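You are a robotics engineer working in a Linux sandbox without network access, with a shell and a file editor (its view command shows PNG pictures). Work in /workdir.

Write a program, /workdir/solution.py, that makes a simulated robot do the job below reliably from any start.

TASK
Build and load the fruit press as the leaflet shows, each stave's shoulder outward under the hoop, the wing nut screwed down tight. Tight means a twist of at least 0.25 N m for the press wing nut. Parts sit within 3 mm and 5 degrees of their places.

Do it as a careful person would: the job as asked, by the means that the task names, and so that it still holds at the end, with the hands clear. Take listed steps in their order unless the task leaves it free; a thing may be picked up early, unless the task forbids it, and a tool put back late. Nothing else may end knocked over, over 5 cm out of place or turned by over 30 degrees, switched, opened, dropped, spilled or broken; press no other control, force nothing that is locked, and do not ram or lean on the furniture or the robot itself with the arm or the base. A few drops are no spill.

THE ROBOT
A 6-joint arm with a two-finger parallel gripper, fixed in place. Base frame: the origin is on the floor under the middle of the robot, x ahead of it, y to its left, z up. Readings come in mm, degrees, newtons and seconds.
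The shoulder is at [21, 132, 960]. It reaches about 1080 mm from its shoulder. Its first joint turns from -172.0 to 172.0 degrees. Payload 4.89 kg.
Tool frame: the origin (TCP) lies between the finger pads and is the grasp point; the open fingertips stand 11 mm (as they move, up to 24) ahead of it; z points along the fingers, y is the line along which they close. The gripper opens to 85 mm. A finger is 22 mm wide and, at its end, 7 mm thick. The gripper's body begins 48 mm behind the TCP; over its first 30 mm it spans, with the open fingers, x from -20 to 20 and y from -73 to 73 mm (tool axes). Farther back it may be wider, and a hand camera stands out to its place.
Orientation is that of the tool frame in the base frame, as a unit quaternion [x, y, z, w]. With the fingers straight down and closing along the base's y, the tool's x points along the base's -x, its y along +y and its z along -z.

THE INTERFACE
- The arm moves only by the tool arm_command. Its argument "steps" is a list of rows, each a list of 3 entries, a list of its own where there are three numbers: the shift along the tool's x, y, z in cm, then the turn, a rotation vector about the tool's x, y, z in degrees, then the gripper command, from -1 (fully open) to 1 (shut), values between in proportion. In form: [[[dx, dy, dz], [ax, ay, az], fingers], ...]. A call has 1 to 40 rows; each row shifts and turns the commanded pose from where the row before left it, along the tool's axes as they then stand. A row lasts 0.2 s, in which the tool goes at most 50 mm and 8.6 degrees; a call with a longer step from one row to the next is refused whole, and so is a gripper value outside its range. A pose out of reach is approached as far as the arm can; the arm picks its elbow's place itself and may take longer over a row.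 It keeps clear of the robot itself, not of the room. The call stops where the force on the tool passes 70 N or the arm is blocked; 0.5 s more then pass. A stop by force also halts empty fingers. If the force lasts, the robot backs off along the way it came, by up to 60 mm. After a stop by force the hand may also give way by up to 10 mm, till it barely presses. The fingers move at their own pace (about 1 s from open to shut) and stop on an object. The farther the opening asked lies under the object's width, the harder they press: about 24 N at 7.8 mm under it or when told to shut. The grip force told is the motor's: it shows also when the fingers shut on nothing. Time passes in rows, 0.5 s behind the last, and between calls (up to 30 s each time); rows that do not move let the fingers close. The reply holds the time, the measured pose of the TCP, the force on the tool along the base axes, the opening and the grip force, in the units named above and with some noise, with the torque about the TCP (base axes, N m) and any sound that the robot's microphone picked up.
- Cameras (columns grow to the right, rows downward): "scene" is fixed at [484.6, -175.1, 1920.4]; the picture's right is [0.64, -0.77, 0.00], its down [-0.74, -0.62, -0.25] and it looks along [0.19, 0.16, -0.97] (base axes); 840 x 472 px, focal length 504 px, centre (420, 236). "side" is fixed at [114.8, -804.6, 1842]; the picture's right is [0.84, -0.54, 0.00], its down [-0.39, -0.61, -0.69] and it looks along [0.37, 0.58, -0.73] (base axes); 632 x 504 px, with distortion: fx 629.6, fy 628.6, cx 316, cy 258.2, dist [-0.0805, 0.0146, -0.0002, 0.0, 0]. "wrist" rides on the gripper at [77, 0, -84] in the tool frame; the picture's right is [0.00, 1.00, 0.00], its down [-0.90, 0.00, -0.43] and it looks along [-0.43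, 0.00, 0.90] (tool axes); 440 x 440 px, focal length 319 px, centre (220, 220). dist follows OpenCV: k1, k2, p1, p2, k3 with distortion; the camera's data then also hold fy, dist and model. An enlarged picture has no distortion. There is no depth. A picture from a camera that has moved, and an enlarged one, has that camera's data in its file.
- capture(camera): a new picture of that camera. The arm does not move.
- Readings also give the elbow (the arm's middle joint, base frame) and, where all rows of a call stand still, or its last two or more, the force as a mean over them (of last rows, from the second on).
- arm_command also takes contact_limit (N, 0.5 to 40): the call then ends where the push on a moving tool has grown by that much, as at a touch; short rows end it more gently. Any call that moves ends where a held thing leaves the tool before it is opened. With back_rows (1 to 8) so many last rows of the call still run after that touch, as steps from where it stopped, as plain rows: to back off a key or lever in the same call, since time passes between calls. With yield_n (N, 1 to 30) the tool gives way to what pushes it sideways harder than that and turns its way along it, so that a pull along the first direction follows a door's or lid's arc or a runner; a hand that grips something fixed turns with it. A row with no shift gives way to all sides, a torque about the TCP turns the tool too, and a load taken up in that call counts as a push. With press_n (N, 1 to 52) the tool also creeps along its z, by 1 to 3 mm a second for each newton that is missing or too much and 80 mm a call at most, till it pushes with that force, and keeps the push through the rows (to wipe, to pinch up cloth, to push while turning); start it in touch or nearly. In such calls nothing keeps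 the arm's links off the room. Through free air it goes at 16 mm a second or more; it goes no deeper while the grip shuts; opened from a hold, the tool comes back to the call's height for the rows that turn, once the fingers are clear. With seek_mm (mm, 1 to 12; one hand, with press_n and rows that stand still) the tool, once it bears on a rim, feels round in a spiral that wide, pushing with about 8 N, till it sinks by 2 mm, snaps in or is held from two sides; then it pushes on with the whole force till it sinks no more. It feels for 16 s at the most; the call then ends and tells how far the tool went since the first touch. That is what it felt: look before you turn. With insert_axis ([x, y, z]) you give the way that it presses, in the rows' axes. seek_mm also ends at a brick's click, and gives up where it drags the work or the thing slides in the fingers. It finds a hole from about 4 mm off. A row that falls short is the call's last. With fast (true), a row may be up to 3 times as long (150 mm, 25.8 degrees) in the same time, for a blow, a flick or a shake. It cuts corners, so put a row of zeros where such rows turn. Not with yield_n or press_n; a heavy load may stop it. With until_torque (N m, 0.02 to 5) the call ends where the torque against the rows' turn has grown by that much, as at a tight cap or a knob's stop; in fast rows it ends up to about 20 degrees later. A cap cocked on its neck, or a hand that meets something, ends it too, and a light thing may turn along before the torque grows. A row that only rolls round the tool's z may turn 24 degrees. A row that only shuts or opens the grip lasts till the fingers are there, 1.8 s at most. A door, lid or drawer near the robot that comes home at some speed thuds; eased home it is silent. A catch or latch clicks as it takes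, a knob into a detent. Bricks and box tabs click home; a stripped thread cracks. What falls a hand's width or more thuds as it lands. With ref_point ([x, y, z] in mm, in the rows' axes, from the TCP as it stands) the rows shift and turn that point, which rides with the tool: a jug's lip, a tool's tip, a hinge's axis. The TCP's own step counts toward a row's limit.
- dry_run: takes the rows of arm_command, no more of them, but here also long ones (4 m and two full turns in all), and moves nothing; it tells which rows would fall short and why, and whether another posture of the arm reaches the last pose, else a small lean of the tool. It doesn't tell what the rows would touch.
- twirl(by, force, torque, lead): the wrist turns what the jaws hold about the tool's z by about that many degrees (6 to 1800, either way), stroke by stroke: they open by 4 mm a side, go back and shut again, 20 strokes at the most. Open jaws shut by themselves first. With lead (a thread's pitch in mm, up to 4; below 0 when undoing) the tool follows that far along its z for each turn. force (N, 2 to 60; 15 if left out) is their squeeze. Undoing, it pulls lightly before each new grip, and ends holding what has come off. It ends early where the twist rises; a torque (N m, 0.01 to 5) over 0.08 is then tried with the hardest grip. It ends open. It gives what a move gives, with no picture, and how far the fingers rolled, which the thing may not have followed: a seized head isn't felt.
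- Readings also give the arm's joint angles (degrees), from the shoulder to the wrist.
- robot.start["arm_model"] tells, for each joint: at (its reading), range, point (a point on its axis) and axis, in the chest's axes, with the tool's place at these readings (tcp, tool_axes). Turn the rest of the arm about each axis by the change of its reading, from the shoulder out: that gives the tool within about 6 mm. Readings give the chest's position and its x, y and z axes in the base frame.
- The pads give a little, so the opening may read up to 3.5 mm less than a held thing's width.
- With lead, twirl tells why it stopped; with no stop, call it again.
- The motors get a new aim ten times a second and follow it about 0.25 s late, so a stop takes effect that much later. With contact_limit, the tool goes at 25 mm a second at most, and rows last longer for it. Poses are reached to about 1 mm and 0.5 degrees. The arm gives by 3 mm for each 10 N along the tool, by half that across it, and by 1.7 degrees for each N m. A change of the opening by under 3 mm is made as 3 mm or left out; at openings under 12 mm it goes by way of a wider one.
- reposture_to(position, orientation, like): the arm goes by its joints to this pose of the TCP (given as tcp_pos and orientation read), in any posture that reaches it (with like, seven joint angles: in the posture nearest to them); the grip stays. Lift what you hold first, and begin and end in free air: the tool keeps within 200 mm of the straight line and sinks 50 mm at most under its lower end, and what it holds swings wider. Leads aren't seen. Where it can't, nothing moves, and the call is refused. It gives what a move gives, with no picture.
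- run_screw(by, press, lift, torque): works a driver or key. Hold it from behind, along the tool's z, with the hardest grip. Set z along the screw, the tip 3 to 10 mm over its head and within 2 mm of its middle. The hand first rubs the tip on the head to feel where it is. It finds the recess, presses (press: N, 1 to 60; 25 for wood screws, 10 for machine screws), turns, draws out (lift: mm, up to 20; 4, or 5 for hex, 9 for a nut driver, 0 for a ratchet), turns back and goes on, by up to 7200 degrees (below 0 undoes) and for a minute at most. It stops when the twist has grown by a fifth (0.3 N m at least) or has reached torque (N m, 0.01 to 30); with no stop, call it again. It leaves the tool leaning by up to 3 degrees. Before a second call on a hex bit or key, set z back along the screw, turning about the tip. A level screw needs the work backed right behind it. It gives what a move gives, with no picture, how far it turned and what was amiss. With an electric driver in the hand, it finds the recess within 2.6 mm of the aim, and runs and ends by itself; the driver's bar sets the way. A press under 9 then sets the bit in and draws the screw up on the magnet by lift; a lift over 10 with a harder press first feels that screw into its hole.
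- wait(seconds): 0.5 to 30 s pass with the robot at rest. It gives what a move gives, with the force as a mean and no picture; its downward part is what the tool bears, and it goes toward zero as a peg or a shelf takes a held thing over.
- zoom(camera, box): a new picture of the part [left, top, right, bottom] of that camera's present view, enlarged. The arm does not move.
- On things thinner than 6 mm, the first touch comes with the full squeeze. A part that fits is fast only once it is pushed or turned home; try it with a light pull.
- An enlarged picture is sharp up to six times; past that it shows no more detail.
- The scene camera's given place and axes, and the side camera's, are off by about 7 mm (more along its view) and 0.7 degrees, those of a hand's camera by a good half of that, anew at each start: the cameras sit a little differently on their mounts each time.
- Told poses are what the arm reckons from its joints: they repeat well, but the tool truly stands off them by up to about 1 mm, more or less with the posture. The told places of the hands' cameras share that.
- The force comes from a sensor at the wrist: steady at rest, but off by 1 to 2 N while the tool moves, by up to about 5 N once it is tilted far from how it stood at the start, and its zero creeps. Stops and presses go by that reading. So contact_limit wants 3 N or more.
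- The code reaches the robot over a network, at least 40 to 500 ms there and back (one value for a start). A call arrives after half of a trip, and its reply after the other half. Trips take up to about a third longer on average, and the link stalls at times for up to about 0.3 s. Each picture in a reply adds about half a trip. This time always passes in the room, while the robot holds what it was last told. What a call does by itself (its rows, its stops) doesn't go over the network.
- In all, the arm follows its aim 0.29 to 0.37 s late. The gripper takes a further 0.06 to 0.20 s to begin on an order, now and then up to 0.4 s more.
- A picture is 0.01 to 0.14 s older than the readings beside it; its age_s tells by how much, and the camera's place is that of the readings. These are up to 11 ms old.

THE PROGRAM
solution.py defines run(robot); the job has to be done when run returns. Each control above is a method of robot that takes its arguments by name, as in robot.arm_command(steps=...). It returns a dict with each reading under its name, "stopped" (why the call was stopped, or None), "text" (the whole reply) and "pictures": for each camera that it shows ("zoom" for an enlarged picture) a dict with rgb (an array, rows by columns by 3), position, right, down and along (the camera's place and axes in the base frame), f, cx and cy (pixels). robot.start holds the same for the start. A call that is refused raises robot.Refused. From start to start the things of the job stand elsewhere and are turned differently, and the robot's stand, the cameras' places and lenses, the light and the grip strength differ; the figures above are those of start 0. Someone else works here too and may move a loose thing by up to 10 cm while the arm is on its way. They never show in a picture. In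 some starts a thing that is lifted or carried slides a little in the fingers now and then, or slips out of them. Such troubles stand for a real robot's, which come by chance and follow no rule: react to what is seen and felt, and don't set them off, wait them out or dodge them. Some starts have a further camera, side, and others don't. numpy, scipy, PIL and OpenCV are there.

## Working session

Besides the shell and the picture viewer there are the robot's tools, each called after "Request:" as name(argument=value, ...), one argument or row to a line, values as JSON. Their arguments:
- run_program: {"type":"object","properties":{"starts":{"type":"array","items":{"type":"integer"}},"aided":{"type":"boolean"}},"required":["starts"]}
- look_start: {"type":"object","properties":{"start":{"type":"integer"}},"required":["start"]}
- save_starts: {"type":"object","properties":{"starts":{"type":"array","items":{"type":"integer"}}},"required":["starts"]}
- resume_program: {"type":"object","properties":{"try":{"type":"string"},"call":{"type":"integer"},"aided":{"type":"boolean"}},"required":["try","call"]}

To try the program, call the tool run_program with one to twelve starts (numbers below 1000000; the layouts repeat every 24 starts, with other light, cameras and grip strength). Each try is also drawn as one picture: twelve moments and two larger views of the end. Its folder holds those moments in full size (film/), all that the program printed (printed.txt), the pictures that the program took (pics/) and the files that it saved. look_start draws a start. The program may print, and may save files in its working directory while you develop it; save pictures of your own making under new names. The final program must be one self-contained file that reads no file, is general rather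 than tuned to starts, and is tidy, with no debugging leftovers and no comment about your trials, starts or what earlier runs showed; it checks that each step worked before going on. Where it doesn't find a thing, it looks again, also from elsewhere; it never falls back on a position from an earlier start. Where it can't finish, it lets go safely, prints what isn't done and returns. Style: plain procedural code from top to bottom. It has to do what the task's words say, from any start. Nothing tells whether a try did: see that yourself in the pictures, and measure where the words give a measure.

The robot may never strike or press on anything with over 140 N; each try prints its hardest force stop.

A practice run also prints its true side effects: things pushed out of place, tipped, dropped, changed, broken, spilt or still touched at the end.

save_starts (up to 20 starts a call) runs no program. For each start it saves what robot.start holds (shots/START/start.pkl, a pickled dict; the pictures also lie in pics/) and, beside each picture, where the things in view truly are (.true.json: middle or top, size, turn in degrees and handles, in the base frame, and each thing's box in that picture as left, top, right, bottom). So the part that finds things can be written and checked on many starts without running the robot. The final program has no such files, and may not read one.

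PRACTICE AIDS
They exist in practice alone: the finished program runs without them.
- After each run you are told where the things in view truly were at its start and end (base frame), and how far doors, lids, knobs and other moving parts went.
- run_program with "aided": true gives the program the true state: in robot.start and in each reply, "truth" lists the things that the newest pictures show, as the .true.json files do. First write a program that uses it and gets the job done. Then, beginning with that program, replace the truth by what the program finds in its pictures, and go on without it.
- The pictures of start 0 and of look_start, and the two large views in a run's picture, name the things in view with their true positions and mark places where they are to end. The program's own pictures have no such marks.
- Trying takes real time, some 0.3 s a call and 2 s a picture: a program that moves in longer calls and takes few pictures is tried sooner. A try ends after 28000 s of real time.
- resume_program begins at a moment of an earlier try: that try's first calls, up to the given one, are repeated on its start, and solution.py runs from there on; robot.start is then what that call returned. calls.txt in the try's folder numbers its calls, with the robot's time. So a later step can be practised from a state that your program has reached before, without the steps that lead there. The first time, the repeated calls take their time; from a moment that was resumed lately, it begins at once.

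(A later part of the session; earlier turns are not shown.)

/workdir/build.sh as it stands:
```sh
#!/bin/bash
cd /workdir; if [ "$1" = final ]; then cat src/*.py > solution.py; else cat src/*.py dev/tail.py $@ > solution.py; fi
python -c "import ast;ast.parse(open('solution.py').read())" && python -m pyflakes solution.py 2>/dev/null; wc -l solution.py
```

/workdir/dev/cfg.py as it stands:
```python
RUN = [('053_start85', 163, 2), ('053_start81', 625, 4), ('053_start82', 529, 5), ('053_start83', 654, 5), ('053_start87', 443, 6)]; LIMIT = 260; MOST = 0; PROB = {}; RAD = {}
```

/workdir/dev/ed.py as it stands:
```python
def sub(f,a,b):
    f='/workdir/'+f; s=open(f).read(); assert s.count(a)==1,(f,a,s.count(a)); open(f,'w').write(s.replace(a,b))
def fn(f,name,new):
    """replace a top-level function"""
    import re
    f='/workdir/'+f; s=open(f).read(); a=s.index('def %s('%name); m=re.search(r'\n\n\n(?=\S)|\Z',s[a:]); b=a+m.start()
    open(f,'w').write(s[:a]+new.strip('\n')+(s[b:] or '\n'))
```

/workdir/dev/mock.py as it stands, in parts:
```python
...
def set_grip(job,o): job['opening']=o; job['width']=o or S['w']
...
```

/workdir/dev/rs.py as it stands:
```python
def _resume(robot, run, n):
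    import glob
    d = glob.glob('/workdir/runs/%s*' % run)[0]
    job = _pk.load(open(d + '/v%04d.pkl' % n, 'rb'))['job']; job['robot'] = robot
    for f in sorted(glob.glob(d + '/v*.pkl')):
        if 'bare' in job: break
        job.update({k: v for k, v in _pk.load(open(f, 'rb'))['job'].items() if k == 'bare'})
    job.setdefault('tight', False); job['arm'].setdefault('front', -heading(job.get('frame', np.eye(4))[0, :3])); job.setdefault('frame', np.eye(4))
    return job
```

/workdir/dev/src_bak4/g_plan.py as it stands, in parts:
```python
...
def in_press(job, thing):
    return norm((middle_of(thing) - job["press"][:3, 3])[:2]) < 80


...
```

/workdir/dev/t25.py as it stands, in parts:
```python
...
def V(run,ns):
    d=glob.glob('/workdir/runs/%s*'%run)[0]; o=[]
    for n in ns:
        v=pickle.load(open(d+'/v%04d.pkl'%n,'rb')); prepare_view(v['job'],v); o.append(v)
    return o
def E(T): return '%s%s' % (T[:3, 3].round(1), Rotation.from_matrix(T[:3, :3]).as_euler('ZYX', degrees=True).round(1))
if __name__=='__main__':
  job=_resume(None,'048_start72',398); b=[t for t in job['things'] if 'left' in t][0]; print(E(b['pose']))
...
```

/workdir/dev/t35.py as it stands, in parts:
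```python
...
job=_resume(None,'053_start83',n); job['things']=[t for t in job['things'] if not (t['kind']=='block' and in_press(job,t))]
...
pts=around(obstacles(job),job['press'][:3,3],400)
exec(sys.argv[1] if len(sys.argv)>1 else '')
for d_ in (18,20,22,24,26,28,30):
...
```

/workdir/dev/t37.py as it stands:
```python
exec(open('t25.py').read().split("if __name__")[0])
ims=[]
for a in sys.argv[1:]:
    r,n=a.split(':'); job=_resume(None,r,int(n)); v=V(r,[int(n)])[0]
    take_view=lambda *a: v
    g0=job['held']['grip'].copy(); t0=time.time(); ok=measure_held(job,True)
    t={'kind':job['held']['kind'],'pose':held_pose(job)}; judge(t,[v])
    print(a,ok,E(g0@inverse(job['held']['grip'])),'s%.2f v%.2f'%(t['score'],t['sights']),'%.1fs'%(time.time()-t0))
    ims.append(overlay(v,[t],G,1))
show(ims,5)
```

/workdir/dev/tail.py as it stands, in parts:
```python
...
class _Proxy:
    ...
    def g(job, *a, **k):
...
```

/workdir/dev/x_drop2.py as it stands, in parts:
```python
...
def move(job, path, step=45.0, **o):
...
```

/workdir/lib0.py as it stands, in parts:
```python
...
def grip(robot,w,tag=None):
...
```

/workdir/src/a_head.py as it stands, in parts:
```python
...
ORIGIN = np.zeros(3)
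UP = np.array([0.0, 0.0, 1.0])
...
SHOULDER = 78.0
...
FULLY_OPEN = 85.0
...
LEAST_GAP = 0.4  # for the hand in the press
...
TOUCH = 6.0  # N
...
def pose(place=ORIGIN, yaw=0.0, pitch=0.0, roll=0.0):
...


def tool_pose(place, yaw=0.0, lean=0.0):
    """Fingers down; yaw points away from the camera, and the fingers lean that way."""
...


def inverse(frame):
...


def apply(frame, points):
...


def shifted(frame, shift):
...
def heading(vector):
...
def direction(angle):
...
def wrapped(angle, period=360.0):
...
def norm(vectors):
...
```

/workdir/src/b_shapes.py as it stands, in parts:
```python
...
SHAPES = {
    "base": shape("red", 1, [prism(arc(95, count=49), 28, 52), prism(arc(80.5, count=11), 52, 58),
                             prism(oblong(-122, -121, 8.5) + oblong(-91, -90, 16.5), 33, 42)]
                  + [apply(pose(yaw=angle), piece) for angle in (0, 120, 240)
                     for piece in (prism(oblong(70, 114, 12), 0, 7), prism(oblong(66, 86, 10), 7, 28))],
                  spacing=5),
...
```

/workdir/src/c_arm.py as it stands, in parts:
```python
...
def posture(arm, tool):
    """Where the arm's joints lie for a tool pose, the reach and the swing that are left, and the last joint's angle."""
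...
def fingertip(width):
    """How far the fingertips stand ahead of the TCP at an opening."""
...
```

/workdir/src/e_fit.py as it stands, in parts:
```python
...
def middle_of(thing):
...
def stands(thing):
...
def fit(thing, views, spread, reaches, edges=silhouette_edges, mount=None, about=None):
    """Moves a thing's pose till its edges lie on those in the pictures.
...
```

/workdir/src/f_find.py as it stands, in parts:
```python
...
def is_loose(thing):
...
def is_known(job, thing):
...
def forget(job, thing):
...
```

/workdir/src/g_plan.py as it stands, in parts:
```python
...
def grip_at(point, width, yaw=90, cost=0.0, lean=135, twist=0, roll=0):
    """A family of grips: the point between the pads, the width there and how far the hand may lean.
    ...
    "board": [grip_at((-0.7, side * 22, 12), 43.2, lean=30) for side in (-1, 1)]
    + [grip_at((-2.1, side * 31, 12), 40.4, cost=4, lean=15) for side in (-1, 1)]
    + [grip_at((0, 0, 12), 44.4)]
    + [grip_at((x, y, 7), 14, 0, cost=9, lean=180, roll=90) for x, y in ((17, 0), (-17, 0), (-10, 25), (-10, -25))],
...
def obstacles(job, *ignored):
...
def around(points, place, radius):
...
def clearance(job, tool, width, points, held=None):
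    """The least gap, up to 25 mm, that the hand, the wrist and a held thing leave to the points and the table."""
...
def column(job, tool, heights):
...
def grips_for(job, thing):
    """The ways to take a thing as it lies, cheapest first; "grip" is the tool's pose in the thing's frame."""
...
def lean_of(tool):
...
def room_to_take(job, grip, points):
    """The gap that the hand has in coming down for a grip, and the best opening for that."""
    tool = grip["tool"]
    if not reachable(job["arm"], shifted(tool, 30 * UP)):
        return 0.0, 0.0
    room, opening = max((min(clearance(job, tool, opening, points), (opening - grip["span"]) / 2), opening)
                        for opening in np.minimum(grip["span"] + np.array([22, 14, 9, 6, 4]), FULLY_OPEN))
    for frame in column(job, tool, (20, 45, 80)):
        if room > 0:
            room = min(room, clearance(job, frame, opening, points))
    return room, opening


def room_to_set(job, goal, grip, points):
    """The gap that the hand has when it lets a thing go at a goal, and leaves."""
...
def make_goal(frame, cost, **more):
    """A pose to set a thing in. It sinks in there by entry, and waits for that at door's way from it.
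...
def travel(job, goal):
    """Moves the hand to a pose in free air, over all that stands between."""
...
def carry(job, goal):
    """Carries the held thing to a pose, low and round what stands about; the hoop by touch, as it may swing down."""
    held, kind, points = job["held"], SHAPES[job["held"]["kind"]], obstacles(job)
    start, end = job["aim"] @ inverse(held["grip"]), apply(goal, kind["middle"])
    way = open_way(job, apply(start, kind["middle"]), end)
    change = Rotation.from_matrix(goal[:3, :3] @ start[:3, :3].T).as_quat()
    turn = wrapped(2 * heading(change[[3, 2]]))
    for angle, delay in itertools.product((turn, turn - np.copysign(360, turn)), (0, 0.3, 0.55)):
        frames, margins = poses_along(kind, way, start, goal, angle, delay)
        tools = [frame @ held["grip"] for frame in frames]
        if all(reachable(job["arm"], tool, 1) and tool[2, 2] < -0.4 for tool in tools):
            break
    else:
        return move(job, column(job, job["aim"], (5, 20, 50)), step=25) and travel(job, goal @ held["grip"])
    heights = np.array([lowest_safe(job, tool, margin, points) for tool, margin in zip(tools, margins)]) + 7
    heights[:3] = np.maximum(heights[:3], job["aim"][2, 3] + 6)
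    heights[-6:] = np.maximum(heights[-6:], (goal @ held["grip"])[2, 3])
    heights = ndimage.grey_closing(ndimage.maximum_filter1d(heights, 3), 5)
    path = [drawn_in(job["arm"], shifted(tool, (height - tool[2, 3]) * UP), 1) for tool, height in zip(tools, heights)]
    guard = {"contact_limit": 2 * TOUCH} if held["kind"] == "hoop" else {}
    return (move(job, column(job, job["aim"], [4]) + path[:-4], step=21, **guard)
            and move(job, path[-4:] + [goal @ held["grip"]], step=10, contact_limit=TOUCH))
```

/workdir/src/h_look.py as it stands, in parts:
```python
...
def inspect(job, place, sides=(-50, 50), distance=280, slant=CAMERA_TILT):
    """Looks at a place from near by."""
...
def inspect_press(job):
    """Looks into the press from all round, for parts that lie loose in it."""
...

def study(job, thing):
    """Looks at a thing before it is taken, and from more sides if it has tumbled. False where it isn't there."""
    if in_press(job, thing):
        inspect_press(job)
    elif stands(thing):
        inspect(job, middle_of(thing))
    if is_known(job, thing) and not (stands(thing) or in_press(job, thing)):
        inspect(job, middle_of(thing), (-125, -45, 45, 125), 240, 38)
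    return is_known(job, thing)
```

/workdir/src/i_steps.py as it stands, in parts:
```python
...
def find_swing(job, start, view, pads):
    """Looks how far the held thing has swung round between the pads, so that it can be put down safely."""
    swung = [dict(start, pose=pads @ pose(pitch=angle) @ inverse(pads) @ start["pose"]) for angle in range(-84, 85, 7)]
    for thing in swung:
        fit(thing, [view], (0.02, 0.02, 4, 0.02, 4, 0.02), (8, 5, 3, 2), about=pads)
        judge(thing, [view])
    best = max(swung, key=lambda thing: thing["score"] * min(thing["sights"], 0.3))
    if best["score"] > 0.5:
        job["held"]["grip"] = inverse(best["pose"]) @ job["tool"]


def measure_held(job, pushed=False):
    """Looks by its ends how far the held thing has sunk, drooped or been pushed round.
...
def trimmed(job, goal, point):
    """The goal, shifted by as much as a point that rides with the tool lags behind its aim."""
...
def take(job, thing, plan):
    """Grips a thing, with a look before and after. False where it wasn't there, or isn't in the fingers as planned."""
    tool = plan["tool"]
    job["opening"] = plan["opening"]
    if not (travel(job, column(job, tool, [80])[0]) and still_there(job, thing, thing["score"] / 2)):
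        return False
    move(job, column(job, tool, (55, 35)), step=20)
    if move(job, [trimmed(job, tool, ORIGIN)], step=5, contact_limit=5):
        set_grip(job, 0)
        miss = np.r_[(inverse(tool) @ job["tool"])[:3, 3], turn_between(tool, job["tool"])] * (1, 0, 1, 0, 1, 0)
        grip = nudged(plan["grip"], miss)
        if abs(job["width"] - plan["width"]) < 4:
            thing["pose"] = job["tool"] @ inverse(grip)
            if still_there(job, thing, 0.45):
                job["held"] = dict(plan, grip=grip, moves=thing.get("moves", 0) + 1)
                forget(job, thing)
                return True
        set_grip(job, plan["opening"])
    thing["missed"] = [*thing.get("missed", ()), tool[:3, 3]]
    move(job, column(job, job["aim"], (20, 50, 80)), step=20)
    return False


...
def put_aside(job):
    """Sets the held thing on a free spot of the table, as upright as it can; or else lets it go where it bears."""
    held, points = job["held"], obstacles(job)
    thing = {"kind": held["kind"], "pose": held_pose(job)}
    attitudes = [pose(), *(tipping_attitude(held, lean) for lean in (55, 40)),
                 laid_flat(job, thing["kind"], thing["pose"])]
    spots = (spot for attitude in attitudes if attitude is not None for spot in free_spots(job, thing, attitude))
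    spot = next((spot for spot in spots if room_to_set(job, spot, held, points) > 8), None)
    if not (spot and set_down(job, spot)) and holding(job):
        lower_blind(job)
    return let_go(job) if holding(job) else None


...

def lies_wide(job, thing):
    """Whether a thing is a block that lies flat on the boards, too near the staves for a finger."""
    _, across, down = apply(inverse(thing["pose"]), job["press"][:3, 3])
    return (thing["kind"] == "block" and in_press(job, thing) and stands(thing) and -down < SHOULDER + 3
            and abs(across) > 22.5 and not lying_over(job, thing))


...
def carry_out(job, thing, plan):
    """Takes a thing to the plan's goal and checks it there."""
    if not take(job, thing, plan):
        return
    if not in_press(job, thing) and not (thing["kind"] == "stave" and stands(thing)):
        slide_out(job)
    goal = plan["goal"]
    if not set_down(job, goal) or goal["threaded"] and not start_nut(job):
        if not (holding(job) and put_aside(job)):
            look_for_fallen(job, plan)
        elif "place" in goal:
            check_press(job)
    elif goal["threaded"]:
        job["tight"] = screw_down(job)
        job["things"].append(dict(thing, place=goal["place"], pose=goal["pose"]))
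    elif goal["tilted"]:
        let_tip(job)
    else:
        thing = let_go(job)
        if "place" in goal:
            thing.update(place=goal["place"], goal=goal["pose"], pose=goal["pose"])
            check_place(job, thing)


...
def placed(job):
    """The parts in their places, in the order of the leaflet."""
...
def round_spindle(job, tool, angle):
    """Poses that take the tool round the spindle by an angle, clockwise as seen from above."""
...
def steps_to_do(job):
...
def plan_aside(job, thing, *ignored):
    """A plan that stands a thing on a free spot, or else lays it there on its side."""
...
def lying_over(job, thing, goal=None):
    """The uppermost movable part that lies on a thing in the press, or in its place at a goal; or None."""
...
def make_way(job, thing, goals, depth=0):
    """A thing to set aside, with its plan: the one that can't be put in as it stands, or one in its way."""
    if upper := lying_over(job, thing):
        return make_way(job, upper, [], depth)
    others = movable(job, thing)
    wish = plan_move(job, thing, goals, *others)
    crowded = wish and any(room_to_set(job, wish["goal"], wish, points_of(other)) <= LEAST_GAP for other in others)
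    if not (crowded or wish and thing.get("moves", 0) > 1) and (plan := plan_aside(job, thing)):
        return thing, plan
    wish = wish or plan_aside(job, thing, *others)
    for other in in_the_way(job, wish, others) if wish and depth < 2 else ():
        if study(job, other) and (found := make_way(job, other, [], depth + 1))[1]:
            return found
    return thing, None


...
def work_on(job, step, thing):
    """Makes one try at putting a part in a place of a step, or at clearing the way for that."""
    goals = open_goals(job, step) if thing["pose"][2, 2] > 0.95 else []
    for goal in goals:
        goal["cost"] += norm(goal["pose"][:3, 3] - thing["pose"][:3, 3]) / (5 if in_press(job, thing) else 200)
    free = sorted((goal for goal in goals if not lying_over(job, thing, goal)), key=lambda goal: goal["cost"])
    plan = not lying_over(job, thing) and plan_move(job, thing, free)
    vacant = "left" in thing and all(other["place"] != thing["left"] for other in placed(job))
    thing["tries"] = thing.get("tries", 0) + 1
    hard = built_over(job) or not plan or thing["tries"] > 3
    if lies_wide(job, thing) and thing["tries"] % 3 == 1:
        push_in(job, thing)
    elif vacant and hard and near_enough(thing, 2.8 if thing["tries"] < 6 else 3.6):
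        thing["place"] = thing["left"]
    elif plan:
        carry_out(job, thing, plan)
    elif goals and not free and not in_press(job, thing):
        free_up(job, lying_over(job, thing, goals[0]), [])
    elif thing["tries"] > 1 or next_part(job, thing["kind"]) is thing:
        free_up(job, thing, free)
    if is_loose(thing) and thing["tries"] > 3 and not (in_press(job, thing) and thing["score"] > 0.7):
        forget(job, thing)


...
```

```bash
cd /workdir/dev; cat > t40.py <<'E'
exec(open('t35.py').read().split("exec(sys.argv")[0])
def dense(kind,a,b): SHAPES[kind]['surface']=np.vstack([SHAPES[kind]['surface'],np.linspace(a,b,int(norm(np.subtract(a,b)))+1)])
def table():
    pts=around(obstacles(job),job['press'][:3,3],130); pts=pts[pts[:,2]>job['press'][2,3]+70]
    b={'kind':'block','pose':job['press']@pose((21,0,76),90)}
    r=sorted(((round(room_to_set(job,make_goal(b['pose'],0),g,pts),1),int(round(apply(g['grip'],(0,0,fingertip(22)-11))[0])),int(round(lean_of(g['tool']))),g['rough']) for g in grips_for(job,b)),reverse=True)
    print('set',[tuple(map(float,x)) for x in r[:16:2]])
    for a in (0,3,6,9):
      for yaw in (0,18,9,27):
        b={'kind':'block','pose':job['press']@pose(yaw=yaw)@pose((19.8,a,76),90)}
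        r=sorted(((*np.round(room_to_take(job,g,pts),1),int(round(apply(g['grip'],(0,0,fingertip(22)-11))[0])),int(round(lean_of(g['tool']))),g['rough']) for g in grips_for(job,b) if lean_of(g['tool'])<40),reverse=True)
        print(a,yaw,[tuple(map(float,x)) for x in r[:6:2]])
dense('stave',(-6.7,-14.8,103),(-6.7,14.8,103)); table()
E
time python t40.py
```

```text
Counter({'the staves': 10, 'the pulp bundles': 2, 'the boards': 2, 'the hoop': 1})
set [(0.5, 27.0, 0.0, 1.0), (0.5, -27.0, 0.0, 1.0), (0.4, 24.0, 15.0, 1.0), (0.4, 24.0, 15.0, 0.0), (0.4, 22.0, 15.0, 0.0), (0.4, 21.0, 15.0, 1.0), (0.4, -21.0, 15.0, 1.0), (0.4, -22.0, 15.0, 0.0)]
0 0 [(2.1, 28.0, 24.0, 15.0, 1.0), (2.1, 28.0, -24.0, 15.0, 1.0), (1.7, 28.0, 22.0, 15.0, 0.0)]
0 18 [(0.7, 31.0, 27.0, 0.0, 1.0), (0.7, 31.0, -27.0, 0.0, 1.0), (0.5, 26.0, 21.0, 15.0, 1.0)]
0 9 [(0.8, 26.0, 21.0, 15.0, 1.0), (0.8, 26.0, -21.0, 15.0, 1.0), (0.6, 31.0, -27.0, 0.0, 1.0)]
0 27 [(0.7, 26.0, 21.0, 15.0, 1.0), (0.7, 26.0, -21.0, 15.0, 1.0), (0.5, 31.0, 27.0, 0.0, 1.0)]
3 0 [(2.1, 28.0, 21.0, 15.0, 1.0), (2.1, 28.0, -27.0, 15.0, 1.0), (1.9, 28.0, 20.0, 15.0, 0.0)]
3 18 [(0.7, 31.0, 24.0, 0.0, 1.0), (0.7, 26.0, 27.0, 0.0, 1.0), (0.5, 26.0, 18.0, 15.0, 1.0)]
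3 9 [(0.8, 26.0, 18.0, 15.0, 1.0), (0.8, 26.0, -24.0, 15.0, 1.0), (0.6, 28.0, 24.0, 0.0, 1.0)]
3 27 [(1.1, 31.0, 27.0, 0.0, 1.0), (0.7, 26.0, 18.0, 15.0, 1.0), (0.7, 26.0, -24.0, 15.0, 1.0)]
6 0 [(2.1, 28.0, 18.0, 15.0, 1.0), (1.7, 28.0, 16.0, 15.0, 0.0), (1.7, 28.0, -28.0, 15.0, 0.0)]
6 18 [(0.7, 31.0, 21.0, 0.0, 1.0), (0.7, 26.0, 24.0, 0.0, 1.0), (0.5, 26.0, -27.0, 15.0, 1.0)]
6 9 [(0.8, 26.0, -27.0, 15.0, 1.0), (0.6, 28.0, 21.0, 0.0, 1.0), (0.4, 26.0, 24.0, 0.0, 1.0)]
6 27 [(1.1, 31.0, 24.0, 0.0, 1.0), (0.7, 26.0, -27.0, 15.0, 1.0), (0.5, 31.0, 21.0, 0.0, 1.0)]
9 0 [(0.7, 28.0, 12.0, 15.0, 1.0), (0.7, 26.0, 21.0, 0.0, 1.0), (0.5, 31.0, 18.0, 0.0, 1.0)]
9 18 [(0.7, 31.0, 18.0, 0.0, 1.0), (0.7, 26.0, 21.0, 0.0, 1.0), (0.5, 26.0, 12.0, 15.0, 1.0)]
9 9 [(0.8, 26.0, 12.0, 15.0, 1.0), (0.6, 28.0, 18.0, 0.0, 1.0), (0.4, 26.0, 21.0, 0.0, 1.0)]
9 27 [(1.1, 31.0, 21.0, 0.0, 1.0), (0.7, 26.0, 12.0, 15.0, 1.0), (0.5, 31.0, 18.0, 0.0, 1.0)]
real	0m45.413s
user	0m45.479s
sys	0m0.048s
```

```bash
cd /workdir; python - <<'E'
import sys; sys.path.insert(0,'dev')
from ed import *
sub('src/g_plan.py','''    room, opening = max((min(clearance(job, tool, opening, points), (opening - grip["span"]) / 2), opening)
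                        for opening in np.minimum(grip["span"] + np.array([22, 14, 9, 6, 4]), FULLY_OPEN))
''','''    rooms = [(min(clearance(job, tool, opening, points), (opening - grip["span"]) / 2), opening)
             for opening in np.minimum(grip["span"] + np.array([22, 14, 9, 6, 4]), FULLY_OPEN)]
    room, opening = max(rooms, key=lambda one: (one[0] > LEAST_GAP, one[0] - 0.15 * one[1]))
''')
sub('src/g_plan.py','''    + [grip_at((-2.1, side * 31, 12), 40.4, cost=4, lean=15) for side in (-1, 1)]
''','''    + [grip_at((x, side * y, 12), width, cost=4, lean=15)
       for side in (-1, 1) for x, y, width in ((-2.1, 31, 40.4), (-3.1, 35, 38.5))]
''')
sub('src/g_plan.py','''    guard = {"contact_limit": 2 * TOUCH} if held["kind"] == "hoop" else {}
    return (move(job, column(job, job["aim"], [4]) + path[:-4], step=21, **guard)
            and move(job, path[-4:] + [goal @ held["grip"]], step=10, contact_limit=TOUCH))
''','''    guard = {"contact_limit": TOUCH + 1} if held["kind"] == "hoop" else {}
    if move(job, column(job, job["aim"], [4]) + path[:-4], step=21, **guard):
        return move(job, path[-4:] + [goal @ held["grip"]], step=10, contact_limit=TOUCH)
    passed = np.argmin([norm(tool[:3, 3] - job["tool"][:3, 3]) for tool in path])
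    move(job, path[:passed][:-4:-1], step=10, contact_limit=2 * TOUCH)
    return False
''')
sub('src/i_steps.py','''fit(thing, [view], (0.02, 0.02, 4, 0.02, 4, 0.02), (8, 5, 3, 2), about=pads)''','''fit(thing, [view], (1, 0.02, 4, 4, 4, 4), (16, 11, 8, 5, 3, 2), about=pads)''')
sub('src/i_steps.py','''    if move(job, [trimmed(job, tool, ORIGIN)], step=5, contact_limit=5):
        set_grip(job, 0)
        miss =''','''    down = move(job, [trimmed(job, tool, ORIGIN)], step=5, contact_limit=5)
    if down or norm(job["tool"][:3, 3] - tool[:3, 3]) < 6 and move(job, [shifted(job["aim"], 0.5 * UP)]):
        set_grip(job, 0)
        miss =''')
sub('src/i_steps.py','''    if not take(job, thing, plan):
        return
''','''    if not take(job, thing, plan):
        if thing["score"] < 0.55:
            look_anew(job, thing)
        return
''')
sub('src/h_look.py','''def study(job, thing):''','''def look_anew(job, thing):
    """Forgets a thing that may be other than it seems, and looks for it afresh."""
    forget(job, thing)
    if in_press(job, thing):
        inspect_press(job)
    else:
        inspect(job, middle_of(thing), (-80, 0, 80), 330)


def study(job, thing):''')
sub('src/i_steps.py','''    if is_loose(thing) and thing["tries"] > 3 and not (in_press(job, thing) and thing["score"] > 0.7):
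        forget(job, thing)
''','''    plain_to_see = in_press(job, thing) and thing["score"] > 0.6
    if is_known(job, thing) and is_loose(thing) and thing["tries"] > 3 and not plain_to_see:
        look_anew(job, thing)
''')
sub('src/i_steps.py','''    wish = wish or plan_aside(job, thing, *others)
''','''    if in_press(job, thing):
        others += [other for other in placed(job) if other["place"][0] == steps_to_do(job)[0] and other is not thing]
    wish = wish or plan_aside(job, thing, *others)
''')
fn('src/i_steps.py','lies_wide','''
def lie_in_basket(job, block):
    """How far from the spindle a block lies, the way toward that, and how far it is turned from a lower block."""
    across = apply(inverse(block["pose"]), job["press"][:3, 3])[1]
    inward = np.copysign(1, across) * direction(heading(block["pose"][:3, 1]))
    return abs(across), inward, wrapped(heading(inward) - heading(job["press"][:3, 0]), 180)


def lies_awry(job, thing):
    """Whether a thing is a block that lies flat on the boards, too far out or too askew for the fingers."""
    distance, _, skew = lie_in_basket(job, thing)
    return (thing["kind"] == "block" and in_press(job, thing) and stands(thing) and (distance > 22.5 or abs(skew) > 9)
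            and thing["pose"][2, 3] - job["press"][2, 3] < SHOULDER + 3 and not lying_over(job, thing))
''')
fn('src/i_steps.py','push_in','''
def push_in(job, block):
    """Straddles the spindle with open fingers, pushes a block up to it with one of them and turns it into line."""
    distance, inward, skew = lie_in_basket(job, block)
    place = np.r_[job["press"][:2, 3], block["pose"][2, 3] + 16 + fingertip(FULLY_OPEN)] + 0.6 * inward
    tool = min((tool_pose(place, heading(inward) + side) for side in (-90, 90)),
               key=lambda tool: abs(wrapped(posture(job["arm"], tool)["roll"] + skew / 2)))
    job["opening"] = FULLY_OPEN
    travel(job, column(job, tool, [60])[0])
    move(job, column(job, tool, [25]), step=20)
    if move(job, [trimmed(job, tool, ORIGIN)], step=3, contact_limit=5):
        job["opening"], pressed = 72, shifted(job["aim"], 6 * inward)
        move(job, [pressed, pressed] + round_spindle(job, pressed, skew), step=3, contact_limit=10)
        set_grip(job, 75.5)
        block["pose"] = round_spindle(job, shifted(block["pose"], (distance - 18.7) * inward), skew)[-1]
    move(job, column(job, job["aim"], (20, 50, 80)), step=20)
''')
sub('src/i_steps.py','if lies_wide(job, thing) and','if lies_awry(job, thing) and')
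E
awk 'length>120' src/*.py; cd dev; python t37.py 056:13 056:16 056:19 056:22 053_start81:634 053_start81:290 053_start84:263 053_start82:760 053_start86:379 053_start86:473
```

```text
056:13 False [-50.7  -6.8 -71.3][-8.7 59.4 -9.3] s0.84 v0.91 3.2s
056:16 False [-72.4 -11.  -76.4][-25.3  72.8 -25.8] s0.84 v0.86 3.4s
056:19 False [-96.5 -10.8 -77.1][-93.   82.7 -93. ] s0.76 v0.83 3.4s
056:22 False [0. 0. 0.][-0.  0. -0.] s0.07 v0.15 3.6s
053_start81:634 False [-68.5   0.5 -71.4][ 1.  72.6  1.1] s0.81 v0.88 3.2s
053_start81:290 False [-21.1   0.1   5.2][-0.6 11.5 -1.2] s0.66 v0.71 0.4s
053_start84:263 False [-17.4  -3.9   4.2][-2.4  9.6 -3.6] s0.80 v0.60 0.4s
053_start82:760 False [ 1.3 -0.1 10.1][ 0.  -1.  -0.3] s0.81 v0.62 0.3s
053_start86:379 False [  6.6   9.8 -60.8][ -5.9 -28.5  15. ] s0.57 v0.41 2.9s
053_start86:473 False [-0.  0.  0.][-0.  0. -0.] s0.15 v0.20 1.6s
```

```bash
cd /workdir; sed -i 's/LIMIT = 260/LIMIT = 125/' dev/cfg.py; ./build.sh dev/x_drop2.py; cd dev; timeout 500 python mock.py 30 | tail -3
```

```text
2207 solution.py
30 [] 64s rows 2582 {'look': 25.0, 'go': 25.0, 'down': 7.8, 'leave': 0.4} [] 
    pu(118/200 r40 g2) pu(73/87 r41 g2) bo(114/200 r44 g2) bo(76/187 r55 g2) wi*ASIDE*(11/12 r15 g10) st(65/70 r30 g13) st(41/117 r37 g17) st(7/70 r28 g16) st(26/69 r23 g17) st(7/69 r47 g14) st(47/70 r24 g17) st(44/69 r41 g17) st(7/69 r42 g17) st(7/70 r37 g17) st(7/69 r48 g17) ho(119/200 r38 g12) bl(142/200 r38 g2) bl(151/200 r36 g2) bl(69/166 r37 g3) bl(109/200 r47 g3) wi(160/200 r36 g12)
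```

Request:
resume_program(
  try="053_start81",
  call=625,
  aided=true,
)

```text
start 81: the program ran to its end; ended at 2100 s after 126 calls; force stops 0; side effects: none; picture: runs/057_start81/film.png
truly, at the start (base frame, mm): oak stave middle [889.0, 62.0, 792.0], turned -167.0 degrees; oak stave middle [921.0, 443.0, 792.0], turned 165.0 degrees; oak stave middle [642.0, 364.0, 792.0], turned -138.0 degrees; oak stave middle [801.0, 57.0, 792.0], turned -98.0 degrees; oak stave middle [833.0, 432.0, 792.0], turned -79.0 degrees; oak stave middle [918.0, 155.0, 792.0], turned -52.0 degrees; oak stave middle [743.0, 87.0, 792.0], turned -52.0 degrees; oak stave middle [921.0, 300.0, 792.0], turned -136.0 degrees; oak stave middle [609.0, -69.0, 792.0], turned -94.0 degrees; oak stave middle [907.0, 19.0, 792.0], turned 71.0 degrees; pulp bundle middle [629.0, 89.0, 771.0], turned -7.0 degrees; half-moon board middle [647.0, 287.0, 747.0], turned -73.0 degrees; pulp bundle middle [621.0, 190.0, 771.0], turned -85.0 degrees; half-moon board middle [715.0, 445.0, 747.0], turned 99.0 degrees; press block middle [847.0, -200.0, 751.0], turned 120.0 degrees; press block middle [586.0, -203.0, 751.0], turned -113.0 degrees
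truly, at the end (base frame, mm): oak stave middle [723.0, 2.0, 834.0], turned 126.0 degrees; oak stave middle [821.0, -31.0, 835.0], turned 18.0 degrees; oak stave middle [797.0, 2.0, 834.0], turned 54.0 degrees; oak stave middle [821.0, -70.0, 834.0], turned -18.0 degrees; oak stave middle [722.0, -102.0, 834.0], turned -126.0 degrees; oak stave middle [760.0, 14.0, 834.0], turned 91.0 degrees; oak stave middle [760.0, -112.0, 835.0], turned -90.0 degrees; oak stave middle [798.0, -102.0, 834.0], turned -54.0 degrees; oak stave middle [699.0, -70.0, 834.0], turned -162.0 degrees; oak stave middle [699.0, -30.0, 834.0], turned 162.0 degrees; pulp bundle middle [761.0, -21.0, 813.0], turned 89.0 degrees; half-moon board middle [759.0, -20.0, 851.0], turned 90.0 degrees; pulp bundle middle [760.0, -81.0, 813.0], turned -91.0 degrees; half-moon board middle [760.0, -81.0, 851.0], turned -91.0 degrees; press block middle [586.0, -203.0, 751.0], turned -113.0 degrees; press block middle [614.0, -507.0, 751.0], turned -155.0 degrees
('053_start81', 625, 4) 0.3000000000000682
LIMIT
```

```bash
cd /workdir; ./lr 057 0 45 200
```

```text
#4 I [866. -385.] ho57 
#10 TAKE True hoop [866.2 -385.1 740.1][24.4 -0. 0.1] s0.57 grip [-85. -0. 26.][0. 0. 180.] w16 -> 0 w 15.8
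#12 carry False 0.6s [724. -287. 934.]
#14 borne False ho 0.17 held
#14 held ho [-45.5 -0.7 -76.3][-0.7 57.6 -1.] w 15.8 err SLID
#18 borne False ho 0.42 held
#18 held ho [-4.4 0.5 -5.8][0.1 -0. 1.8] w 15.8 err SLID
#22 put_aside hoop [684.6 488.4 732.1][-0.4 3. 0.4] s0.50
#31 IP [] 
#35 I [685. 488.] ho60 
#41 TAKE True hoop [685.2 489. 740.1][0.3 0. 0.] s0.60 grip [85. 0. 26.][-180. 0. -180.] w16 -> 0 w 15.8
#44 carry False 1.3s [770. -51. 967.]
#46 borne False ho 0.19 held
#46 held ho [15.9 -0. -49.1][0.1 -32.1 0.2] w 15.8 err SLID
#49 put_aside hoop [762.5 18.2 879.4][-83.5 -32.1 0.1] s0.50
#57 IP ['hoop [8.3 61.2 43.7][39.8 39.6 -43.1] s0.59'] 
#57 CHECK False stave [1.6 -1.5 2.][-2.5 -2.8 -2.4] s0.46 
#57 CHECK False stave [0. -0.3 -3.3][1.5 0.7 0.3] s0.35 
#66 IP ['stave [-38. 51.7 2.5][126.7 3.5 5.5] s0.85', 'stave [37.4 51.6 2.5][52.3 -1.6 -4.2] s0.65', 'hoop [8.4 61.5 43.5][63.1 51. -26.2] s0.62'] 
#75 IP ['stave [-39.1 51.6 2.5][126.6 3.2 6.] s0.83', 'stave [37.8 51.5 1.8][53.1 -1.6 -4.6] s0.69', 'hoop [8.1 61.2 43.9][76.7 54.2 -15.5] s0.68'] 
#75 make_way 3s hoop [768.2 10.5 826.][76.6 54.3 -15.6] s0.68 True
#75 make_way 10s hoop [768.2 10.5 826.][76.6 54.3 -15.6] s0.68 True
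#81 TAKE True hoop [768.3 10.4 825.9][76.7 54.2 -15.6] s0.68 grip [11.7 -69.7 28.6][15. -30. 180.] w5 -> [685.1 489.3 740.1][45. 0. 0.] w 4.7
#96 IP ['stave [-37.9 51.1 0.][126.9 -0. 0.] s0.84', 'stave [38. 51.5 0.][52.2 0. 0.] s0.83'] 
#103 TAKE True stave [722.1 0.6 782.1][126.8 -0.1 0.] s0.84 grip [-1.8 -0. 105.5][-90. 0. 180.] w10 -> 3 w 10.1
#116 IP ['stave [38.1 51.5 0.][52.1 0. 0.] s0.82'] 
#122 TAKE True stave [798.2 0.9 782.1][52. -0.1 -0.] s0.82 grip [-1.8 0. 105.5][90. 0. 180.] w10 -> 1 w 10.1
#126 END cpu 42
```

```bash
cd /workdir; sed -i 's/for lean in (55, 40)),/for lean in (55, 40, 20, 0)),/' src/i_steps.py; sed -i 's/LIMIT = 125/LIMIT = 90/' dev/cfg.py; ./build.sh dev/x_drop2.py; cd dev; cat > t41.py <<'E'
exec(open('t25.py').read().split("if __name__")[0])
job=_resume(None,'057',46); v=V('057',[46])[0]; take_view=lambda *a: v; measure_held(job,True)
set_down=lambda job,spot: print('spot',E(spot['pose']),lean_of(spot['pose']@job['held']['grip'])) or True
let_go=lambda job: None
t0=time.time(); put_aside(job); print(time.time()-t0)
E
python t41.py
```

```text
2207 solution.py
spot [683.7 490.7 760. ][135.  -12.2   0.1] 19.999999999999975
0.11455488204956055
```

Request:
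resume_program(
  try="053_start82",
  call=529,
  aided=true,
)

```text
start 82: the program ran to its end; ended at 1403 s after 57 calls; force stops 0; side effects: none; picture: runs/058_start82/film.png
truly, at the start (base frame, mm): oak stave middle [846.0, 494.0, 792.0], turned 25.0 degrees; oak stave middle [893.0, 431.0, 792.0], turned -163.0 degrees; oak stave middle [801.0, 211.0, 792.0], turned -21.0 degrees; oak stave middle [792.0, 495.0, 792.0], turned 99.0 degrees; oak stave middle [769.0, 148.0, 792.0], turned -13.0 degrees; oak stave middle [770.0, 450.0, 792.0], turned -153.0 degrees; oak stave middle [789.0, 390.0, 792.0], turned 57.0 degrees; oak stave middle [789.0, 279.0, 792.0], turned 107.0 degrees; oak stave middle [1004.0, 394.0, 792.0], turned 157.0 degrees; oak stave middle [962.0, 296.0, 792.0], turned -178.0 degrees; pulp bundle middle [669.0, 28.0, 771.0], turned -2.0 degrees; half-moon board middle [701.0, 339.0, 747.0], turned 81.0 degrees; pulp bundle middle [713.0, 226.0, 771.0], turned 12.0 degrees; half-moon board middle [666.0, 464.0, 747.0], turned 120.0 degrees; press block middle [752.0, -179.0, 751.0], turned 99.0 degrees; press block middle [941.0, -93.0, 751.0], turned 177.0 degrees
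truly, at the end (base frame, mm): oak stave middle [772.0, -52.0, 835.0], turned -126.0 degrees; oak stave middle [749.0, -20.0, 834.0], turned -161.0 degrees; oak stave middle [848.0, 52.0, 834.0], turned 54.0 degrees; oak stave middle [848.0, -51.0, 834.0], turned -54.0 degrees; oak stave middle [810.0, 64.0, 834.0], turned 90.0 degrees; oak stave middle [749.0, 20.0, 835.0], turned 162.0 degrees; oak stave middle [871.0, -20.0, 834.0], turned -18.0 degrees; oak stave middle [871.0, 20.0, 835.0], turned 18.0 degrees; oak stave middle [773.0, 52.0, 834.0], turned 126.0 degrees; oak stave middle [810.0, -64.0, 834.0], turned -90.0 degrees; pulp bundle middle [811.0, 30.0, 813.0], turned 89.0 degrees; half-moon board middle [811.0, 32.0, 851.0], turned 89.0 degrees; pulp bundle middle [810.0, -29.0, 813.0], turned -91.0 degrees; half-moon board middle [810.0, -31.0, 851.0], turned -90.0 degrees; press block middle [790.0, 0.0, 869.0], turned 89.0 degrees; press block middle [941.0, -93.0, 751.0], turned 177.0 degrees
('053_start82', 529, 5) 0.2236067977500171
undone [] False
```

Request:
resume_program(
  try="053_start85",
  call=163,
  aided=true,
)

```text
start 85: the program ran to its end; ended at 624 s after 97 calls; force stops 0; side effects: none; picture: runs/059_start85/film.png
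truly, at the start (base frame, mm): oak stave middle [817.0, 291.0, 792.0], turned 15.0 degrees; oak stave middle [626.0, 423.0, 792.0], turned -109.0 degrees; oak stave middle [827.0, -102.0, 792.0], turned -122.0 degrees; oak stave middle [785.0, -2.0, 792.0], turned 117.0 degrees; oak stave middle [839.0, -14.0, 792.0], turned -173.0 degrees; oak stave middle [821.0, 68.0, 792.0], turned -172.0 degrees; oak stave middle [847.0, 214.0, 792.0], turned 115.0 degrees; oak stave middle [482.0, 296.0, 792.0], turned 8.0 degrees; oak stave middle [693.0, 359.0, 792.0], turned 74.0 degrees; oak stave middle [723.0, 26.0, 792.0], turned 69.0 degrees; pulp bundle middle [474.0, 180.0, 771.0], turned -174.0 degrees; half-moon board middle [590.0, 205.0, 747.0], turned -70.0 degrees; pulp bundle middle [588.0, 43.0, 771.0], turned -140.0 degrees; half-moon board middle [565.0, 314.0, 747.0], turned -80.0 degrees; press block middle [716.0, -261.0, 751.0], turned -90.0 degrees; press block middle [522.0, -445.0, 751.0], turned -98.0 degrees
truly, at the end (base frame, mm): oak stave middle [817.0, 291.0, 792.0], turned 15.0 degrees; oak stave middle [626.0, 423.0, 792.0], turned -109.0 degrees; oak stave middle [827.0, -102.0, 792.0], turned -122.0 degrees; oak stave middle [785.0, -2.0, 792.0], turned 117.0 degrees; oak stave middle [839.0, -14.0, 792.0], turned -173.0 degrees; oak stave middle [821.0, 68.0, 792.0], turned -172.0 degrees; oak stave middle [847.0, 214.0, 792.0], turned 115.0 degrees; oak stave middle [482.0, 296.0, 792.0], turned 8.0 degrees; oak stave middle [693.0, 359.0, 792.0], turned 74.0 degrees; oak stave middle [723.0, 26.0, 792.0], turned 69.0 degrees; pulp bundle middle [660.0, -130.0, 813.0], turned -91.0 degrees; half-moon board middle [660.0, -131.0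, 851.0], turned -90.0 degrees; pulp bundle middle [658.0, -70.0, 813.0], turned 92.0 degrees; half-moon board middle [656.0, -71.0, 851.0], turned 99.0 degrees; press block middle [716.0, -261.0, 751.0], turned -90.0 degrees; press block middle [522.0, -445.0, 751.0], turned -98.0 degrees
('053_start85', 163, 2) 0.3162277660169031
LIMIT
```

```bash
cd /workdir; ./lr 058 0 25 200; ./lr 059 0 25 200; grep CHECK runs/05[89]*/log.txt | cut -c1-140
```

```text
#8 IP ['block [22. -13.5 76.][68.5 0. 0.] s0.72'] 
#14 push_in None block [829.4 -4.8 858.1][90. 0. -0.] s0.72
#22 IP ['block [17.2 -8. 76.][85.3 0. 0.] s0.67'] 
#22 make_way 11s block [827.9 -8.3 858.2][85.3 -0. -0.] s0.67 True
#28 TAKE True block [828.1 -8.3 858.2][85.4 -0. 0.2] s0.67 grip [31.4 -0. 34.8][-180. -15. -180.] w22 -> [835.7 -215.3 740.2][0. 0. 0.] w 22.0
#39 I [836. -216.] bl83 bl89 
#45 TAKE True block [835.6 -215.5 740.2][0.7 0. -0.1] s0.84 grip [25.4 -0. 34.8][180. -15. 180.] w22 -> 0 w 22.0
#56 STEP the lower blocks True
#57 END cpu 33
#8 IP ['board [-4. 30.8 61.9][95.1 0. -0.] s0.73'] 
#15 TAKE True board [655.5 -70.3 844.4][95.1 -0.1 -0.] s0.73 grip [-3.1 -35. 23.8][-90. 0. 180.] w38 -> 0 w 35.6
#24 CHECK False board [-2.1 4.2 -0.9][8.5 0.4 0.3] s0.81 
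#32 IP ['board [-4.3 28.8 61.9][98.8 0. -0.] s0.71'] 
#39 TAKE True board [655. -70.3 844.4][98.2 -0.1 0.] s0.71 grip [-3.1 -35. 23.8][-90. 0. 180.] w38 -> 0 w 36.8
#42 held bo [-0. 0.1 -3.4][0. 0. 0.4] w 35.6 err [-2.4 2.7 2.9] 180 0 SLID
#50 CHECK False board [-1.8 2.5 -0.9][9. 0.4 0.3] s0.77 
#58 IP ['board [-2.6 29.1 61.9][99.2 0. -0.] s0.73'] 
#65 TAKE True board [656.7 -70.3 844.4][98.9 -0. -0.] s0.73 grip [-3.1 -35. 23.8][-90. 0. -180.] w38 -> 0 w 36.8
#68 held bo [-0. 0.4 -4.5][0. 0. 2.3] w 35.2 err [-2.3 3.5 3.9] 180 2 SLID
#76 CHECK False board [-2. 3.9 -1.1][9. 0.3 0.1] s0.81 
#84 IP ['board [-3.8 28.9 61.9][99.3 0. -0.] s0.75'] 
#91 TAKE True board [655.5 -70.9 844.3][99. 0.1 -0.] s0.75 grip [-3.1 -35. 23.8][-90. 0. 180.] w38 -> 0 w 36.4
#94 held bo [-0. 0.1 -3.5][0. 0. 0.3] w 34.8 err [-1.8 3.3 3.1] 180 0 SLID
#97 END cpu 12
runs/058_start82/log.txt:#56 t1400   CHECK True block [ 0.9  0.5 -0.9][-0.4 -0.   0.7] s0.71 f0.98 v1.8 
runs/059_start85/log.txt:#24 t442   CHECK False board [-2.1  4.2 -0.9][8.5 0.4 0.3] s0.81 f0.94 v1.9 
runs/059_start85/log.txt:#50 t507   CHECK False board [-1.8  2.5 -0.9][9.  0.4 0.3] s0.77 f0.95 v1.9 
runs/059_start85/log.txt:#76 t571   CHECK False board [-2.   3.9 -1.1][9.  0.3 0.1] s0.81 f0.95 v1.9 
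```

```bash
cd /workdir; ls; wc -l src/*.py; cat build.sh; cat dev/cfg.py; grep -n "grip_at" src/*.py
```

```text
build.sh
dev
lf
lg
lib0.py
ll
lr
m0.png
m1.png
mont.py
pics
runs
shots
solution.py
src
start0
   147 src/a_head.py
   121 src/b_shapes.py
   129 src/c_arm.py
    81 src/d_cam.py
   131 src/e_fit.py
   332 src/f_find.py
   409 src/g_plan.py
   148 src/h_look.py
   592 src/i_steps.py
  2090 total
#!/bin/bash
cd /workdir; if [ "$1" = final ]; then cat src/*.py > solution.py; else cat src/*.py dev/tail.py $@ > solution.py; fi
python -c "import ast;ast.parse(open('solution.py').read())" && python -m pyflakes solution.py 2>/dev/null; wc -l solution.py
RUN = [('053_start85', 163, 2), ('053_start81', 625, 4), ('053_start82', 529, 5), ('053_start83', 654, 5), ('053_start87', 443, 6)]; LIMIT = 90; MOST = 0; PROB = {}; RAD = {}
src/g_plan.py:5:def grip_at(point, width, yaw=90, cost=0.0, lean=135, twist=0, roll=0):
src/g_plan.py:14:    "pulp bundle": [grip_at((-0.3, side * 22, 56), 39.7, lean=30) for side in (-1, 1)]
src/g_plan.py:15:    + [grip_at((-2.2, side * 30, 56), 37.2, cost=4, lean=15) for side in (-1, 1)]
src/g_plan.py:16:    + [grip_at((0, 0, 48), 41)]
src/g_plan.py:17:    + [grip_at((x, 0, 30), 61, 0, cost=9, lean=180, roll=90) for x in (-16, 0, 16)],
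src/g_plan.py:18:    "board": [grip_at((-0.7, side * 22, 12), 43.2, lean=30) for side in (-1, 1)]
src/g_plan.py:19:    + [grip_at((x, side * y, 12), width, cost=4, lean=15)
src/g_plan.py:21:    + [grip_at((0, 0, 12), 44.4)]
src/g_plan.py:22:    + [grip_at((x, y, 7), 14, 0, cost=9, lean=180, roll=90) for x, y in ((17, 0), (-17, 0), (-10, 25), (-10, -25))],
src/g_plan.py:23:    "stave": [grip_at((-1.8, 0, 92), 10, lean=15), grip_at((-1.8, 0, 94.5), 10, cost=0.5)]
src/g_plan.py:24:    + [grip_at((-1.8, 0, 94.5), 10, cost=4 + abs(twist) / 6, lean=60, twist=twist)
src/g_plan.py:26:    + [grip_at((-2, 0, 90), 29.6, 0, cost=3)]
src/g_plan.py:27:    + [grip_at((0, 0, height), width, yaw, cost=4 + abs(height - 58) / 14)
src/g_plan.py:29:    "hoop": [grip_at((side * 85, 0, 12), 16, 0, lean=45) for side in (-1, 1)]
src/g_plan.py:30:    + [grip_at(70.4 * direction(yaw) + 17 * UP, 4.6, yaw + 90, cost=7, lean=45)
src/g_plan.py:32:    "block": [grip_at((offset, 0, 22), 22, 0, cost=abs(offset) / 15) for offset in (-28, -22, 0, 22, 28)]
src/g_plan.py:33:    + [grip_at((side * offset, 0, 22), 22, 0, cost=5, lean=15) for side in (-1, 1) for offset in (16, 18, 20, 24, 26)]
src/g_plan.py:34:    + [grip_at((side * offset, 0, 26.5), 22, 0, cost=9, lean=15) for side in (-1, 1) for offset in (12, 18, 21, 24, 27)]
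src/g_plan.py:35:    + [grip_at((0, 0, 22), 78, cost=6, lean=60)],
src/g_plan.py:36:    "wing nut": [grip_at((0, 0, 22), 36, 0, lean=180)]
src/g_plan.py:37:    + [grip_at((0, 0, 22), 36, yaw, cost=2, lean=30) for yaw in (-30, 30)]
src/g_plan.py:38:    + [grip_at((0, y, 18), 36, 0, cost=9, lean=180, roll=90) for y in (-15, 15)]
src/g_plan.py:39:    + [grip_at((0, 0, 3), 60, cost=10, lean=180)]
src/g_plan.py:40:    + [grip_at((side * 54, 0, 27), 18, yaw, cost=12, lean=60) for side in (-1, 1) for yaw in (-30, 0, 30)],
```

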